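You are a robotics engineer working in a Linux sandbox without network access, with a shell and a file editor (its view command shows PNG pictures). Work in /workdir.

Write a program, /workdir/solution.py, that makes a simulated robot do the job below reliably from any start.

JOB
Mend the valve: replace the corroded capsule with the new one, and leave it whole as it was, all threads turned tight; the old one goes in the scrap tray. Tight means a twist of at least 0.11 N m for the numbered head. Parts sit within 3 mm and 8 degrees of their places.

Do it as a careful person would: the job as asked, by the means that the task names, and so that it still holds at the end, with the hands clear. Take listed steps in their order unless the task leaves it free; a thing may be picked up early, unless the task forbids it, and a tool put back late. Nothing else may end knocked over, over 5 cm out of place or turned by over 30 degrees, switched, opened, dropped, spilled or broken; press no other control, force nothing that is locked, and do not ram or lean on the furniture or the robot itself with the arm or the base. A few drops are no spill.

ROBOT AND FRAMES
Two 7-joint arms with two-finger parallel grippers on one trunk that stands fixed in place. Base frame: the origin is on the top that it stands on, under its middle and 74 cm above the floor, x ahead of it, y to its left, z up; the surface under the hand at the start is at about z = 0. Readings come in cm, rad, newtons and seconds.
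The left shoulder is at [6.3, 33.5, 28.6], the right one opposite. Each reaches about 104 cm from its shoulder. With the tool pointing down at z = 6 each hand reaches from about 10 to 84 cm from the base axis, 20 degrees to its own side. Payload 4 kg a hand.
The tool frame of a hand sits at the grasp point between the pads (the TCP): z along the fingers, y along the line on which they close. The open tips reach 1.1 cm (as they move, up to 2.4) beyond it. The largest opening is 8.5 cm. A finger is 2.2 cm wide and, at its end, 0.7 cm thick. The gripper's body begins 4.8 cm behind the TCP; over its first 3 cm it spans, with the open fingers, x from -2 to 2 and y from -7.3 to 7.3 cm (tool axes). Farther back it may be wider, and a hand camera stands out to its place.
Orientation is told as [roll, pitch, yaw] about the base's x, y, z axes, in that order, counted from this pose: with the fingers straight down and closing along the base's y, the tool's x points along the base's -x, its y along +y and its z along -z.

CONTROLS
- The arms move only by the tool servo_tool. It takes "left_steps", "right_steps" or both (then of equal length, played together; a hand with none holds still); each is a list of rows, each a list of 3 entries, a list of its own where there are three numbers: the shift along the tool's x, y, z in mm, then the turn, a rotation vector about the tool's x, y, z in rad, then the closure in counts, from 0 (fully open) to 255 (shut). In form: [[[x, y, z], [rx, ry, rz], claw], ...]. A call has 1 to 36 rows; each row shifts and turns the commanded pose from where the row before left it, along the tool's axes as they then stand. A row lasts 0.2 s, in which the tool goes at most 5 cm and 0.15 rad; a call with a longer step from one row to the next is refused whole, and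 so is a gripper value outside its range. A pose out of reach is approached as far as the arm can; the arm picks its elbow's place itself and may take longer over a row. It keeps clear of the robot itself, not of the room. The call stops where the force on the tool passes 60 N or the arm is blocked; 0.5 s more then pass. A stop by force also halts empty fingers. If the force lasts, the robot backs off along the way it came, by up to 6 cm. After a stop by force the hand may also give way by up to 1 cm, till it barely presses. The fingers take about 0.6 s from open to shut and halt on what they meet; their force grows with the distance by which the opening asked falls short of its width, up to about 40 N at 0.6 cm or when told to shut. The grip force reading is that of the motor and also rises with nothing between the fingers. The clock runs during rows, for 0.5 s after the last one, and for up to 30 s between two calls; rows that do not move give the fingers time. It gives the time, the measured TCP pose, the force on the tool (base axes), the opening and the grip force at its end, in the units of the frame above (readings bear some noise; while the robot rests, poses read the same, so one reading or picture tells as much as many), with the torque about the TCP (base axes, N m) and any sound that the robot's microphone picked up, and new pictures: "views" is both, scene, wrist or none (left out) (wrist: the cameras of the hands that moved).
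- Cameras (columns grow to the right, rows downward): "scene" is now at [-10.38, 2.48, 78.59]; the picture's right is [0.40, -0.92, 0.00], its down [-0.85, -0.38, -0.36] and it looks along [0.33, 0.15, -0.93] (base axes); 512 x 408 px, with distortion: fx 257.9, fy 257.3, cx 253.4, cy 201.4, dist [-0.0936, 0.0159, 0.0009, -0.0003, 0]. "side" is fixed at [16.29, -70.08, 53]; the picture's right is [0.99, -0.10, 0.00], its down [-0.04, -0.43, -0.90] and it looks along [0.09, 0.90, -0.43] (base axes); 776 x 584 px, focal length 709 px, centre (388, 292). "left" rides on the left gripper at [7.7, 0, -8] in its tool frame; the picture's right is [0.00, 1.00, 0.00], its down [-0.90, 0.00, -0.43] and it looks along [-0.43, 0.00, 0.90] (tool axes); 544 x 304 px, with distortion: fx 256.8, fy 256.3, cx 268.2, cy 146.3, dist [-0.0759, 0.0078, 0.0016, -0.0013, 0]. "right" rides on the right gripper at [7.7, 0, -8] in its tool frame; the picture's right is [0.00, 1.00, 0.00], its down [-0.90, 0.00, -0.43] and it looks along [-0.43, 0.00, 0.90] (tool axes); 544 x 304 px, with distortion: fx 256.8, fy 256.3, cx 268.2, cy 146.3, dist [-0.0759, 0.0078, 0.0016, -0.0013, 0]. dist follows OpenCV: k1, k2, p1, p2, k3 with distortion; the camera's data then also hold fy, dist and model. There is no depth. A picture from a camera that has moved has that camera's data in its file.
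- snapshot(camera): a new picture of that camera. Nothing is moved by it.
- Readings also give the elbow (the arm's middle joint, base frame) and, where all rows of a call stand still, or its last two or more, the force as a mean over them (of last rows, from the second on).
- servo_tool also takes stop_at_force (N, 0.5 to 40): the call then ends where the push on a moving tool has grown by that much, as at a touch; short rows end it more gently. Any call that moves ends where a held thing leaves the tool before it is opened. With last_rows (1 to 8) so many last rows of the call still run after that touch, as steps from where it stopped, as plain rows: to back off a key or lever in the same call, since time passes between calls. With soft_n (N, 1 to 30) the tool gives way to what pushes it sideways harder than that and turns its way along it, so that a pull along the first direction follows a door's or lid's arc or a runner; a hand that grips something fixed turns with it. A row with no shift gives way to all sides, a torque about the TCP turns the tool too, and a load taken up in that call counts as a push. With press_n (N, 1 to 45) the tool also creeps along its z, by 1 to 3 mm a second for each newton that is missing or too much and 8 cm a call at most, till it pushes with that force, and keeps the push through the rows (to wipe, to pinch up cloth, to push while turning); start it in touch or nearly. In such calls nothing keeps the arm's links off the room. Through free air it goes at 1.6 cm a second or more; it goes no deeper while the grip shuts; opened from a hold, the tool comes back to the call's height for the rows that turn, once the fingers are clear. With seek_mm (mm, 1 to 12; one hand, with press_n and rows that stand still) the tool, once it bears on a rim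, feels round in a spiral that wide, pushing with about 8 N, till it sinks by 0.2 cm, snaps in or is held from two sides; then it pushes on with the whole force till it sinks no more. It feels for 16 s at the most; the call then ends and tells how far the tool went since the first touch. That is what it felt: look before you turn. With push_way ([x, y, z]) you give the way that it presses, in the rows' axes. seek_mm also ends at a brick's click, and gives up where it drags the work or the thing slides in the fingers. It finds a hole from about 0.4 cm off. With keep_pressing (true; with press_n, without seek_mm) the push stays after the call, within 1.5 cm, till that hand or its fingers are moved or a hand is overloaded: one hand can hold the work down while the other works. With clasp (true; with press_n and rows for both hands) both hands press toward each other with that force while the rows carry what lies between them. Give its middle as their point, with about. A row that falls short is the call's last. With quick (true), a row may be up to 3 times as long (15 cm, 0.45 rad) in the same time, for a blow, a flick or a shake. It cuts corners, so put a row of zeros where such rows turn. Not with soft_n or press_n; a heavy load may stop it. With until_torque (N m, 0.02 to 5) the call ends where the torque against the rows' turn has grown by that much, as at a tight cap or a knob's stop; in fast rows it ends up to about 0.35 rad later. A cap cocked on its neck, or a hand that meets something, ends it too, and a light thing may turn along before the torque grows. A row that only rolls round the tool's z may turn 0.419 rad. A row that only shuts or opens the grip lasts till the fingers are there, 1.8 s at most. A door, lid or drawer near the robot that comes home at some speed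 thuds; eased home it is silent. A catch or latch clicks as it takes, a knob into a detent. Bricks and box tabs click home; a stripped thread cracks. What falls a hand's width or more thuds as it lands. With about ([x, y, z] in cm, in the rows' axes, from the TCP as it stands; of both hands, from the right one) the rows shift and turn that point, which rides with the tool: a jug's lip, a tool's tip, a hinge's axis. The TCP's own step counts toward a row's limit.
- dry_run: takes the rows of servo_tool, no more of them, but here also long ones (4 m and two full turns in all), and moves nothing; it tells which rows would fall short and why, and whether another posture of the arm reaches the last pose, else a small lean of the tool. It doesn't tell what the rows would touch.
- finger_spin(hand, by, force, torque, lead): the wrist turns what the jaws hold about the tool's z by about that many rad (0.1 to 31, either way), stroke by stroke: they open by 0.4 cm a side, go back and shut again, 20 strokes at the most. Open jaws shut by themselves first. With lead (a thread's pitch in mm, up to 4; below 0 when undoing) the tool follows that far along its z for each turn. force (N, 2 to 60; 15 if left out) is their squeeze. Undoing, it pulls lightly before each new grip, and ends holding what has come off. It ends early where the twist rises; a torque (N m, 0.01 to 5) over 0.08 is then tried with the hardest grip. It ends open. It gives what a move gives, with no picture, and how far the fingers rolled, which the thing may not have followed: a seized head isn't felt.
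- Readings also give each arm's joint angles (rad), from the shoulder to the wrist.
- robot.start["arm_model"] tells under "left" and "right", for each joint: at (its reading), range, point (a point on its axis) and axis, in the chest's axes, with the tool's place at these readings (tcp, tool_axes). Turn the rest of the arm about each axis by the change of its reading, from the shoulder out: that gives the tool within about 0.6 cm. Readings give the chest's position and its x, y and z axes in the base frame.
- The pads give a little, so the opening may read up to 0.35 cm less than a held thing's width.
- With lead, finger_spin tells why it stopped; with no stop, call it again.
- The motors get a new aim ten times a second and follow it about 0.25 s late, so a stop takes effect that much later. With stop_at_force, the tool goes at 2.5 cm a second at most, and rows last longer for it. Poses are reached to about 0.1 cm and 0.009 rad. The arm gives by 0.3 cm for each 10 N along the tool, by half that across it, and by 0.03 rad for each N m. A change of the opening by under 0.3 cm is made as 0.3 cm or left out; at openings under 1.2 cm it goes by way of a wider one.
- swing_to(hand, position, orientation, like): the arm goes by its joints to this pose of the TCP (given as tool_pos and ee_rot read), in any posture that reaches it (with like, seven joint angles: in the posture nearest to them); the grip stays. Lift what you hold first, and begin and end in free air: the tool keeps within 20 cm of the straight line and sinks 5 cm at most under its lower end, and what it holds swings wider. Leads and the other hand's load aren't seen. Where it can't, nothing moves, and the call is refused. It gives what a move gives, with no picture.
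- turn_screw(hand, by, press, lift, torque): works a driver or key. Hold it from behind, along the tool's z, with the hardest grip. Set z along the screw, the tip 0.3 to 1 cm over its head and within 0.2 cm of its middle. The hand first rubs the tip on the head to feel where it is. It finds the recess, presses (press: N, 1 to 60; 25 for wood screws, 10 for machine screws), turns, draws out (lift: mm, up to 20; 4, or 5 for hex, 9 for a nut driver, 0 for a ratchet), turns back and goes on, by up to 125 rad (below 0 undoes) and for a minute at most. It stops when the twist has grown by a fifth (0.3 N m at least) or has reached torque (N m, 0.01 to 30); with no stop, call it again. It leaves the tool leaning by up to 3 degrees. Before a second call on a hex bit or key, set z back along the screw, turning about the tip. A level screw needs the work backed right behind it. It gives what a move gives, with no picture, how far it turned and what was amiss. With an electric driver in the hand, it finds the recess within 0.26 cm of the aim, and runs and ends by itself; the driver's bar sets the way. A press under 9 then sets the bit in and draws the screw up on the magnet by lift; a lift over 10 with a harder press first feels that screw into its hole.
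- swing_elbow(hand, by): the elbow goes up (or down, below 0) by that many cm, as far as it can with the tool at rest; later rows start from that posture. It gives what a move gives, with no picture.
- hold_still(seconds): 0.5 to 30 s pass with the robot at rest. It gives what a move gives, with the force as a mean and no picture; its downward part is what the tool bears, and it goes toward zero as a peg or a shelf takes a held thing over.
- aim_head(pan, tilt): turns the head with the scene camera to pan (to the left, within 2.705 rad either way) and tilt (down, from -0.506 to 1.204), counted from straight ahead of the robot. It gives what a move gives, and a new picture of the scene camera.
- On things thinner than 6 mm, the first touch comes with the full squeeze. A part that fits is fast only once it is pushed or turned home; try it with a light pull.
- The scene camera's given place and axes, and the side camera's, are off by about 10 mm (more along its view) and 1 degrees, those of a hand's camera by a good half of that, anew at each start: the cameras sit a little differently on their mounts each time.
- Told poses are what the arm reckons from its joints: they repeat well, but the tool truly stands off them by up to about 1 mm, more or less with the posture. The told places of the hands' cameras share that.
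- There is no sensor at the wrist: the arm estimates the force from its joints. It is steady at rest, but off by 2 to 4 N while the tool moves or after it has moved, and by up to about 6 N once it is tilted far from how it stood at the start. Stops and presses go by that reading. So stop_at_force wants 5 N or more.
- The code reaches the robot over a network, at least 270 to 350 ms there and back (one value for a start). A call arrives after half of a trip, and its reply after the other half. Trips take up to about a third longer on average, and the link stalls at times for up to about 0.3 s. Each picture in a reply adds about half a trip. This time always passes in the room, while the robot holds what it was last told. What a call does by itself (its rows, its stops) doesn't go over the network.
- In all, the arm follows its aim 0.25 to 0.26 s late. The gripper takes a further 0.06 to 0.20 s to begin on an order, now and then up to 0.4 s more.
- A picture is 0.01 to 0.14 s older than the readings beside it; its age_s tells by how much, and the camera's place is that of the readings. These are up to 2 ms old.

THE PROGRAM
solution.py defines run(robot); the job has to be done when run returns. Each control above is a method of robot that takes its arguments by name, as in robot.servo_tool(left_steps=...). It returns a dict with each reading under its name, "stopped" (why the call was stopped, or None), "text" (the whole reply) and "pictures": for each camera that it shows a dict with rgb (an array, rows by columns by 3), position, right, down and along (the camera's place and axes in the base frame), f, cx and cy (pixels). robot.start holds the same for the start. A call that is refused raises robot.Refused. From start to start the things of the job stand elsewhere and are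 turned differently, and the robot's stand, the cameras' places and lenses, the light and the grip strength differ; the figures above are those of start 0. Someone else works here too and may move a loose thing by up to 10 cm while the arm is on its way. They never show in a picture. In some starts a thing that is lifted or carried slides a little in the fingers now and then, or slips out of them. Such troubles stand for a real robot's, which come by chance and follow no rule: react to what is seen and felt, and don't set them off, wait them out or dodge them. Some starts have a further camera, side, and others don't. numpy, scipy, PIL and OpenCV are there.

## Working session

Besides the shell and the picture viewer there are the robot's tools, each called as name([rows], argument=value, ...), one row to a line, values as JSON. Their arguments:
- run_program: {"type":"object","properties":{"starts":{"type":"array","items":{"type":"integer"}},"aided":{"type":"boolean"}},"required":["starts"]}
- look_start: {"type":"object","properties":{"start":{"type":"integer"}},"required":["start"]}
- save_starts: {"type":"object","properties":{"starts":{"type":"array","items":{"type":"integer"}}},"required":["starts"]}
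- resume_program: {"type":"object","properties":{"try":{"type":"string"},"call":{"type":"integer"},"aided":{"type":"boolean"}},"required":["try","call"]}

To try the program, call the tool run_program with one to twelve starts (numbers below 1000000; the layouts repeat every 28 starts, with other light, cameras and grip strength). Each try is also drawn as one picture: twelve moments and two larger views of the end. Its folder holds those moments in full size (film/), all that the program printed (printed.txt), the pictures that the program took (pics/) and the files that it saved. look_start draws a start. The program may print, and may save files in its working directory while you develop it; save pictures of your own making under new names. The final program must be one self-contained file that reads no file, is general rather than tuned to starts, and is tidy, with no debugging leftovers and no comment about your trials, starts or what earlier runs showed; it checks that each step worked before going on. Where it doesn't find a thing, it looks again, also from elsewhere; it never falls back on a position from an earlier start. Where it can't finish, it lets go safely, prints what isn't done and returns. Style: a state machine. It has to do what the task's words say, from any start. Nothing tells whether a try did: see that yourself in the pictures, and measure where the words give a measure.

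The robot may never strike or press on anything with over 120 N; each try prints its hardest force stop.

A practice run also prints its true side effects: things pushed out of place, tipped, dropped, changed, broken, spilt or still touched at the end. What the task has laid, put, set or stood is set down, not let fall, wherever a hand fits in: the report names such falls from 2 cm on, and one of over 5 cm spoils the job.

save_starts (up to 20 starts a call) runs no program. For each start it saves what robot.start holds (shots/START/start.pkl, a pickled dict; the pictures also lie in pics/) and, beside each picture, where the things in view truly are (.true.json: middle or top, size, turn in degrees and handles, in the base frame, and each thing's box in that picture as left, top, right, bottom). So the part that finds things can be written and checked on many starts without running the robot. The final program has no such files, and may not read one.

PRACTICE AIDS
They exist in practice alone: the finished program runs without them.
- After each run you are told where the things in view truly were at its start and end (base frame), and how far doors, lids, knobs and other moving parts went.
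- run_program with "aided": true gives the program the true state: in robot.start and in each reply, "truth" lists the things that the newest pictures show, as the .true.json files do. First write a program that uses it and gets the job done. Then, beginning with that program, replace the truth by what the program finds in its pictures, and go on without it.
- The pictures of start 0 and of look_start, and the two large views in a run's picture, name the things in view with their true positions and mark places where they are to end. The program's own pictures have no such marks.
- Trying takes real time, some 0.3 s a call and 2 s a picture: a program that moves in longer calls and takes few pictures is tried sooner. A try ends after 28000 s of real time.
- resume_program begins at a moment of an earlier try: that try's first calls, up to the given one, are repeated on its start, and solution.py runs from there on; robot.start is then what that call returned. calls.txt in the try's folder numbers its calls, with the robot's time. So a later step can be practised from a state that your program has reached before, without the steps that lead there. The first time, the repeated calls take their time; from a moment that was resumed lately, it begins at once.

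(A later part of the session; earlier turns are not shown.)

```bash
cd /workdir && cat dev/e_tol.py; echo ------; cat dev/lib1.py dev/a1.py; echo -----; cat dev/data.py dev/t_det.py dev/t_map.py
```

```text
def run(robot):
    global VERBOSE
    robot = Spy(robot)
    v = C('numbered head')*[1, 1, 0]
    side = max(SHOULDERS, key=lambda n: min(np.linalg.norm((SHOULDERS[n]-q)[:2]) for q in (v, C('capsule'))))
    Arm(robot, 'left' if side == 'right' else 'right').retire()
    a = Arm(robot, side); Q = .8*a.sign; R = a.facing(v, Q)
    def tcp(part, foot): return v+UP*(foot+part.bare+tip_length(2*part.radius))
    def unscrew(n, z):
        for k in range(n):
            a.set_fingers(5.9); a.follow([(v+UP*z, a.facing(v, q)) for q in np.linspace(a.wrist, -1.6, 4)[1:]]); a.set_fingers(4.3)
            a.follow([(v+UP*(z+.15*t), a.facing(v, -1.6+np.pi*t)) for t in (.25, .5, .75, 1)]); z += .15
            if k > 3: a.look(); log('stroke', k, a.position, C('numbered head'), a.force)
    def trials(part, foot, pre, ds):
        for d in ds:
            a.move(tcp(part, foot)+UP*(pre+.5)+R[:, :2]@d, R)
            a.look(); c = C(TN[part])-v
            a.feel(a.goal-UP*(pre+1)); z0 = a.position[2]-tcp(part, foot)[2]; t0 = a.reply['clock']
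            a.read(robot.servo_tool(**{side+'_steps': a.rows([(a.goal, a.goal_rotation)], 1)}, press_n=8, seek_mm=4))
            a.goal, a.goal_rotation = a.position, a.rotation
            a.look()
            log(part.name, d, R.T@c, z0, '->', a.position[2]-tcp(part, foot)[2], C(TN[part])-v, TR[TN[part]]['tilt'], a.force@R, a.reply['clock']-t0)
            if part == HEAD:
                a.follow([(v+UP*(a.goal[2]), a.facing(v, Q+1))]); a.move(a.goal+UP*3, step=.5); a.look(); log('off', a.position, C('numbered head'))
            else: a.move(a.goal*[1, 1, 0]+UP*(tcp(part, foot)[2]+pre+.5), step=1)
    spots = [v+[12, -22, 0], v+[12, -14, 0], v+[11, -7, 0]]
    D = [(.3, 0), (-.3, 0), (0, .3), (.2, -.3)]
    for i, part in enumerate((GUARD, HEAD, CUP, OLD)):
        a.set_fingers(2*part.radius+1.6); a.travel(tcp(part, part.seat), R); a.set_fingers(2*part.radius-.4)
        if part == GUARD:
            a.set_fingers(0); a.move(a.goal+UP*2.5, step=.2); a.move(a.goal+UP*4)
            trials(part, part.seat, 5.5, D)
        if part == HEAD:
            unscrew(7, tcp(part, part.seat)[2])
            a.move(a.goal+UP*3, step=.5); a.look(); log('off', a.position, C('numbered head'))
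            trials(part, 9.7, 2.8, D[:3])
        if part == CUP: a.move(a.goal+UP*2); trials(part, part.seat, 1.4, D)
        if part == OLD: a.move(a.goal+UP*2); trials(part, part.seat, 1.5, D); break
        a.travel(spots[i]+tcp(part, 1.5)-v, a.facing(spots[i], Q)); a.feel(a.goal-UP*2.5); a.set_fingers(2*part.radius+1.4)
------
import numpy as np, json, pickle
from scipy.spatial.transform import Rotation as Rot
R0 = np.diag([-1., 1., -1.])
def rot(roll=0, pitch=0, yaw=0):
    return Rot.from_euler('xyz', [roll, pitch, yaw]).as_matrix() @ R0
def cl(w): return int(np.clip(round(255*(1-w/8.5)),0,255))
def reach(w):
    s = .651-(8.5-w)/11.43
    return 1.1+5.715*(np.sqrt(1-s*s)-.759)
TR = {}
say = print
LOG = open('log.txt','w')
def print(*a): say(*a, file=LOG, flush=True)
class H:
    def __init__(s, robot, name):
        s.r = robot; s.n = name; s.o = robot.start
        s.claw = 0 if s.o[name+'_gripper_width'] > 8.3 else cl(s.o[name+'_gripper_width']-(.3 if s.o[name+'_gripper_force']>5 else 0))
        s.sync(); s.verbose = True
    def sync(s): s.cp, s.cR = s.p, s.R
    @property
    def q7(s): return s.o[s.n+'_joint angles'][6]*(1 if s.n=='right' else -1)
    def az(s, p): return np.arctan2(p[1]-(33.5 if s.n=='left' else -33.5), p[0]-6.3)
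    def RQ(s, p, q): return rot(0,0,s.az(p)+np.pi+q)
    def wayq(s, p, q):
        p = np.array(p, float)
        yaw0 = np.arctan2(-s.cR[1,0], -s.cR[0,0])
        q0 = (yaw0-s.az(s.cp)-np.pi-s.q7+np.pi) % (2*np.pi)-np.pi+s.q7
        m = (s.cp+p)/2
        return ([(m, s.RQ(m, (q+q0)/2))] if abs(q-q0) > 1.8 else []) + [(p, s.RQ(p, q))]
    def goq(s, p, q, **k):
        w = s.wayq(p, q)
        if len(w) > 1: s.go(*w[0])
        return s.go(*w[-1], **k)
    @property
    def p(s): return np.array(s.o[s.n+'_tool_pos'], float)
    @property
    def R(s): return rot(*s.o[s.n+'_ee_rot'])
    @property
    def w(s): return s.o[s.n+'_gripper_width']
    @property
    def F(s): return np.array(s.o[s.n+'_contact_force'], float)
    @property
    def M(s): return np.array(s.o[s.n+'_moment'], float)
    def rows(s, p, R, step=4., ang=.13, p0=None, Ra=None):
        if p0 is None: p0, Ra = s.cp, s.cR
        rv = Rot.from_matrix(Ra.T @ R).as_rotvec()
        d = np.array(p, float) - p0
        n = max(1, int(np.ceil(max(np.linalg.norm(d)/step, np.linalg.norm(rv)/ang))))
        out = []
        for i in range(n):
            Ri = Ra @ Rot.from_rotvec(rv*i/n).as_matrix()
            out.append([list(map(float, Ri.T @ d/n*10)), list(map(float, rv/n)), int(s.claw)])
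        return out
    def do(s, rows, **k):
        views = k.pop('views', None)
        while rows:
            kk = dict(k)
            if views and (len(rows) <= 36): kk['views'] = views
            s.o = s.r.servo_tool(**{s.n+'_steps': rows[:36]}, **kk); rows = rows[36:]
            if s.o['stopped']: break
        s.log(); truth(s.o)
        return s.o
    def log(s, tag=''):
        o = s.o; n = s.n
        extra = [l for l in o['text'].split('\n') if not l.startswith(('left_', 'right_', 'chest', 'head pan', 'clock', 'right joints', 'left joints')) and l != o['stopped']]
        if s.verbose or extra or o['stopped']:
            print(tag, o['clock'], o[n+'_tool_pos'], o[n+'_ee_rot'], 'F', o[n+'_contact_force'], 'Mz', o[n+'_moment'][2], 'q3,7', o[n+'_joint angles'][2], o[n+'_joint angles'][6], 'w', s.w, 'g', o[n+'_gripper_force'], (o['stopped'] or '').replace('the force on the tool changed by as much as was asked','TOUCH').split(';')[0][:110], extra or '')
    def go(s, p, R=None, step=4., ang=.13, **k):
        R = s.cR if R is None else R
        p = np.array(p, float); p0 = s.cp
        o = s.do(s.rows(p, R, step, ang), **k)
        if o['stopped']:
            d = p-p0
            if np.linalg.norm(d) > 1e-6 and 'as much as was asked' in o['stopped']:
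                s.cp = p0 + d*np.dot(s.p-p0, d)/np.dot(d, d); s.cR = R
            else: s.sync()
        elif 'press_n' in k or 'soft_n' in k: s.sync()
        else:
            s.cp, s.cR = p, R
            if np.linalg.norm(s.F) < 4:
                s.cp = s.cp + .25*(s.p-s.cp)
        return o
    def grip(s, claw, **k):
        s.claw = claw
        return s.do([[[0,0,0],[0,0,0],int(claw)]], **k)
    def snap(s, cam=None):
        o = s.r.snapshot(camera=cam or s.n)
        truth(o)
        return o
    def can(s, poses):
        rows = []; p0, Ra = s.cp, s.cR
        for p, R in poses:
            rows += s.rows(p, R, 1000, 100, p0, Ra); p0, Ra = np.array(p, float), R
        return 'every row' in s.r.dry_run(**{s.n+'_steps': rows})['text']
SEEN = {}
REC = open('rec.jsonl','w')
def truth(o):
    for cam, pc in (o.get('pictures') or {}).items():
        REC.write(json.dumps(dict(cam=cam, position=list(map(float, pc['position'])), clock=o.get('clock'), truth=o.get('truth'), **{k: o[k] for k in o if k.startswith(('left_', 'right_'))}))+'\n'); REC.flush()
    for t in o.get('truth', []) or []:
        if 'lead' in t['name']: TR[t['name']+str(t['centre'])] = t
        else: TR[t['name']] = t
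        if not any(k in t['name'] for k in ('lead', 'shirt', 'leaflet')) and t['name'] != 'scrap':
            key = (t.get('centre', t.get('top')), t.get('yaw'), t.get('tilt'))
            if SEEN.get(t['name']) != key:
                SEEN[t['name']] = key
                print('      T', t['name'], *key)
def C(n): return np.array(TR[n].get('centre', TR[n].get('top')), float)
DIM = {'tamper guard': (5.6, 6.0, 3.2), 'numbered head': (4.7, 4.2, 2.9), 'pressure cup': (2.8, 1.7, 1.4), 'corroded capsule': (2., 3.2, 1.35), 'capsule': (2., 3.2, 1.35)}
SH = {'left': np.array([6.3, 33.5]), 'right': np.array([6.3, -33.5])}
class Fail(Exception): pass
def run(robot):
    try: job(robot)
    except Fail as e: say('FAIL', e)
def job(robot):
    truth(robot.start)
    v = C('numbered head')[:2]; vy = np.radians(TR['numbered head']['yaw']+90)
    side = max(SH, key=lambda n: min(np.linalg.norm(SH[n]-q) for q in (v, C('capsule')[:2], C('scrap')[:2])))
    print('ARM', side)
    h = H(robot, side); o = H(robot, 'left' if side == 'right' else 'right')
    o.verbose = h.verbose = False
    sg = 1 if side == 'right' else -1
    o.go([o.p[0], o.p[1], 42]); o.go([36, 56*sg, 42])
    h.o = o.o
    Q0 = .8*sg
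    Rv = Rot.from_euler('z', vy).as_matrix()[:2,:2]
    taken = []
    def spot():
        best = None
        for dx in range(-14, 16):
            for dy in range(-30, 9):
                q = v + Rv @ [dx, dy]
                m = min([np.linalg.norm(q-v)-11, np.linalg.norm(q-C('capsule')[:2])-7, np.linalg.norm(q-C('scrap')[:2])-10.5, np.linalg.norm(q)-15, np.linalg.norm(q-SH[side])-27, np.linalg.norm(q-SH[o.n])-20, np.linalg.norm(q-v-Rv@[15,15])-12]+[np.linalg.norm(q-t)-8.5 for t in taken])
                sc = min(m, 0)*10 - np.linalg.norm(q-v)*.1
                if best is None or sc > best[0]: best = sc, q
        taken.append(best[1]); print('spot', best)
        return best[1]
    def choose(c, z):
        if np.linalg.norm(c[:2]-v) < 1: return Q0
        def score(q):
            R = h.RQ(c, q); sc = []
            obs = [(v, 3), (np.zeros(2), 5), (np.array([6.,0]), 3)] + [(v+Rv@[14+max(0,(14-y)*.6), y], 0) for y in range(-20, 40, 2)]
            for pt, r in ((R[:2,0]*7.7, 2.5), (R[:2,1]*4, 2), (-R[:2,1]*4, 2)):
                sc += [np.linalg.norm(c[:2]+pt-a)-b-r for a, b in obs]
            return -min(min(sc), 3)+.1*abs(q-Q0)
        for q in sorted(np.arange(-2.2, 2.21, .2), key=score):
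            if h.can(h.wayq([c[0], c[1], 22], q)+[([c[0], c[1], z], h.RQ(c, q))]):
                print('q', round(q,1), round(score(q),1)); return q
        raise Fail('cannot reach')
    def pick(name):
        d, hh, depth = DIM[name]
        h.grip(cl(d+1.6))
        for _ in range(4):
            c = C(name)
            q = choose(c, 3)
            h.goq([c[0], c[1], 22], q, views='wrist')
            if np.linalg.norm(C(name)-c) > .3: print('MOVED EARLY', name, c, C(name)); continue
            z = c[2]+hh/2-depth+reach(d)
            h.go([c[0], c[1], z+depth+2], views='wrist')
            if np.linalg.norm(C(name)-c) < .3: break
            print('MOVED', name, c, C(name)); h.go([c[0], c[1], 22])
        if TR[name]['tilt'] > 10: raise Fail('tilted '+name)
        h.go([c[0], c[1], z], step=1)
        h.grip(cl(d-.4), views='wrist')
        if np.linalg.norm(C(name)-c) > .4: print('MOVED LATE', name, c, C(name))
        if abs(h.w-d) > .3: raise Fail('missed '+name)
        return h.R.T@(C(name)-h.p)
    def move(name, p, q, off, **k):
        r = h.go(p, views='wrist', **k) if q is None else h.goq(p, q, views='wrist', **k)
        now = h.R.T@(C(name)-h.p)
        if np.linalg.norm(now-off) > .15 or TR[name]['tilt'] > 3: print('SLIP', name, h.o['clock'], np.round(off,2), np.round(now,2), TR[name]['tilt'])
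        if abs(h.w-DIM[name][0]) > .3 or np.linalg.norm(now-off) > 2:
            h.o = robot.hold_still(seconds=2); h.log('lost'); h.snap(); h.snap('scene'); h.snap('side')
            raise Fail('lost '+name)
        return now
    def place(name, xy, zfoot, off):
        d, hh, depth = DIM[name]
        off = move(name, [h.p[0], h.p[1], 22], None, off, step=2)
        q = choose(np.array(xy), 3)
        off = move(name, [xy[0], xy[1], 22], q, off)
        if name == 'corroded capsule' and np.linalg.norm(C('scrap')-xy) > .3:
            print('MOVED tray', xy, C('scrap')); xy = C('scrap'); off = move(name, [xy[0], xy[1], 22], choose(xy, 3), off)
        R = h.cR
        pre = {'tamper guard': 6.2, 'numbered head': 3.2, 'pressure cup': 1.8, 'capsule': 2.2}.get(name, 1) if zfoot > 5 else 1
        off = move(name, np.array([xy[0], xy[1], zfoot+hh/2+pre])-R@off, None, off)
        h.go(np.array([xy[0], xy[1], zfoot+hh/2-.6])-R@off, R, step=.25, stop_at_force=6, views='wrist')
    def free(name):
        h.grip(cl(DIM[name][0]+1.4)); h.go([h.p[0], h.p[1], 22], views='wrist')
    def roll(a, lead=0., **k):
        n = int(np.ceil(abs(a)/.14))
        h.do([[[0,0,lead*a/n/2/np.pi],[0,0,a/n],h.claw]]*n, **k)
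        if h.o['stopped']: h.sync()
        else:
            h.cp = h.cp+h.cR[:,2]*lead*a/20/np.pi; h.cR = h.cR@Rot.from_rotvec([0,0,a]).as_matrix()
    h.go([h.p[0], h.p[1], 35])
    truth(robot.aim_head(pan=0, tilt=1.2))
    for z, q in ((33, 2*sg), (33, 0), (33, -2*sg), (19, -2*sg), (19, -.7*sg), (19, .7*sg), (19, 2*sg)):
        h.goq([v[0], v[1], z], q, views='wrist')
    for name in ('tamper guard', 'numbered head', 'pressure cup', 'corroded capsule'):
        off = pick(name)
        if name == 'tamper guard':
            h.grip(255); h.go(h.cp+[0,0,2.5], step=.2, views='wrist'); off = h.R.T@(C(name)-h.p)
        if name == 'numbered head':
            for i in range(8):
                h.grip(cl(5.9)); roll(h.q7+1.6); h.go([v[0], v[1], h.cp[2]], h.RQ(v, -1.6), views='wrist' if i < 2 else None); h.grip(cl(4.3)); roll(-np.pi, 3)
                p = h.cp
                h.go(p+[0,0,.5], step=.1, stop_at_force=8)
                pass
                if not h.o['stopped']: break
                h.go(p)
            h.snap(); off = h.R.T@(C(name)-h.p)
        if name == 'corroded capsule': place(name, C('scrap'), .4, off)
        else: place(name, spot(), 0, off)
        free(name)
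    for name, zf in (('capsule', 8.8), ('pressure cup', 10.7), ('numbered head', 9.7), ('tamper guard', 7.8)):
        off = pick(name)
        place(name, v, zf, off)
        if name == 'numbered head':
            for i in range(9):
                roll(min(np.pi, h.q7+1.6), 3, until_torque=.6)
                h.verbose = True; h.log('on'); h.verbose = False
                if h.o['stopped']: break
                h.grip(cl(5.9)); roll(h.q7-1.6); h.grip(cl(4.3))
        if name == 'tamper guard':
            h.grip(255); h.verbose = True
            for i in range(8):
                h.go(h.cp-[0,0,.25], step=.1)
                if h.F[2] > 42: break
            h.sync(); h.go(h.p); h.snap(); h.verbose = False
        free(name)
    say('DONE')
-----
import json, glob, os, numpy as np, cv2
def load(run):
    recs = [json.loads(l) for l in open(run+'/rec.jsonl')]
    out = []; k = 0; tr = {}
    files = sorted(glob.glob(run+'/pics/*.png'))
    used = set()
    for f in files:
        if f.endswith('.true.png'): continue
        cam = f.split('_')[-1][:-4]
        j = json.load(open(f[:-4]+'.json'))
        rec = None
        for i, r in enumerate(recs):
            if i not in used and r['cam'] == cam and np.allclose(r['position'], j['position'], atol=1e-3):
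                rec = r; used.add(i); break
        if rec is None: continue
        for t in rec['truth'] or []:
            tr[t['name']] = t
        j['rgb'] = cv2.imread(f)[:, :, ::-1].copy()
        out.append(dict(file=f, cam=cam, pic=j, rec=rec, truth=dict(tr), now={t['name'] for t in rec['truth'] or []}))
    return out
def runs(pat='runs/019_*'): return sorted(glob.glob(pat))
import sys, time; sys.path.insert(0,'dev')
from data import *; from p1_vision import *
M = json.load(open('dev/mounts.json'))
R0 = np.diag([-1., 1., -1.])
TN = {GUARD: 'tamper guard', HEAD: 'numbered head', CUP: 'pressure cup', OLD: 'corroded capsule', NEW: 'capsule'}
def views(r, start=5):
    d = load(r); valve = np.array(d[6]['truth']['tamper guard']['centre'])
    for x in d[start:]:
        if x['cam'] not in ('left', 'right') or 'left_tool_pos' not in x['rec']: continue
        v = View(x['pic'], np.array(M[r])); rec = x['rec']; n = x['cam']
        v.p = np.array(rec[n+'_tool_pos']); v.R = Rotation.from_euler('xyz', rec[n+'_ee_rot']).as_matrix()@R0; v.w = rec[n+'_gripper_width']; v.g = rec[n+'_gripper_force']
        v.hide_fingers(v.p, v.R, v.w); v.valve = valve; v.x = x
        yield v
if __name__ == '__main__':
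    np.set_printoptions(precision=2, suppress=True, linewidth=200)
    E = {}; t0 = time.time(); n = 0
    G = grid(np.arange(-15, 55, .4), np.arange(-45, 45, .4))
    for r in runs():
        for v in views(r):
            if v.g > 8: continue
            T = v.x['truth']
            v.hide(drum(v.valve*[1, 1, 0]+[0, 0, 10.2], 3.2, 7.4))
            for part in (GUARD, HEAD, CUP, NEW):
                t = T.get(TN[part]); 
                sc, pose = best_blob(v, part, np.c_[G, np.full(len(G), part.height/2)], [UP]); n += 1
                c = np.array(t['centre']) if t else np.full(3, 99.)
                on = c[2] < 4 and t['tilt'] < 5
                if pose is None: q = 0; e = np.full(3, 99)
                else:
                    q, pose = fit_pose(v, part, pose, [AHEAD, LEFT]); e = pose.centre-c
                near = np.linalg.norm(c[:2]-v.p[:2]) < 1.5
                if on and np.linalg.norm(e) < 1.5: E.setdefault((part.name, 'true', 'far' if not near else 'hi' if v.p[2] > 18 else 'lo'), []).append(np.r_[sc, q, v.R.T@e])
                else:
                    E.setdefault((part.name, 'false', ''), []).append(np.r_[sc, q, 0, 0, 0])
                    if on and near: print('MISS', part.name, v.x['file'], round(sc, 2), round(q, 2), e)
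                    elif sc > .55 and q > .5: print('FALSE', part.name, v.x['file'], round(sc, 2), round(q, 2), pose.centre, c)
    print((time.time()-t0)/n)
    for k, a in sorted(E.items()):
        a = np.array(a)
        print(k, len(a), 'blob', np.percentile(a[:, 0], [0, 10, 50, 90, 100]), 'edge', np.percentile(a[:, 1], [0, 10, 50, 90, 100]), *(('mean', a[:, 2:4].mean(0), 'sd', a[:, 2:4].std(0), 'max', abs(a[:, 2:4]).max(0)) if k[1] == 'true' else ()))
from t_det import *
exec(open('dev/p2_arm.py').read()); exec(open('dev/p3_space.py').read())
maps = []; ims = []
for r in ['runs/019_start21', 'runs/019_start24', 'runs/019_start25', 'runs/019_start37']:
    sp = Space(); d = load(r); t0 = time.time()
    sp.carve(View(d[4]['pic']), 17)
    for i, v in enumerate(views(r)):
        if i == 8: break
        sp.carve(v)
        if i == (2 if r[-2:] != '37' else 0):
            im = np.clip((v.rgb/255)**.7*255, 0, 255).astype(np.uint8)[:, :, ::-1].copy()
            for x, y, rad, z0, z1 in ROBOT_POSTS:
                P = drum(np.array([x, y, (z0+z1)/2]), rad, z1-z0)
                if ((P-v.origin)@v.axes[2]).min() > 1: cv2.polylines(im, [cv2.convexHull(np.round(v.project(P)).astype(np.int32))], True, (0, 255, 0), 1)
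            ims.append(im); ims.append(cv2.cvtColor((v.tints['wood']*255).astype(np.uint8), cv2.COLOR_GRAY2BGR))
    print(time.time()-t0)
    m = cv2.applyColorMap((sp.height*9).astype(np.uint8), cv2.COLORMAP_JET); m[sp.height == 0] = 255
    m = cv2.resize(m[::-1, ::-1], None, fx=4.9, fy=4.9, interpolation=cv2.INTER_NEAREST)
    maps.append(m)
rows = [np.hstack(maps[:2]), np.hstack(maps[2:]), np.hstack(ims[:2]), np.hstack(ims[2:4]), np.hstack(ims[6:8])]
cv2.imwrite('v/m1.png', np.vstack(rows))
```

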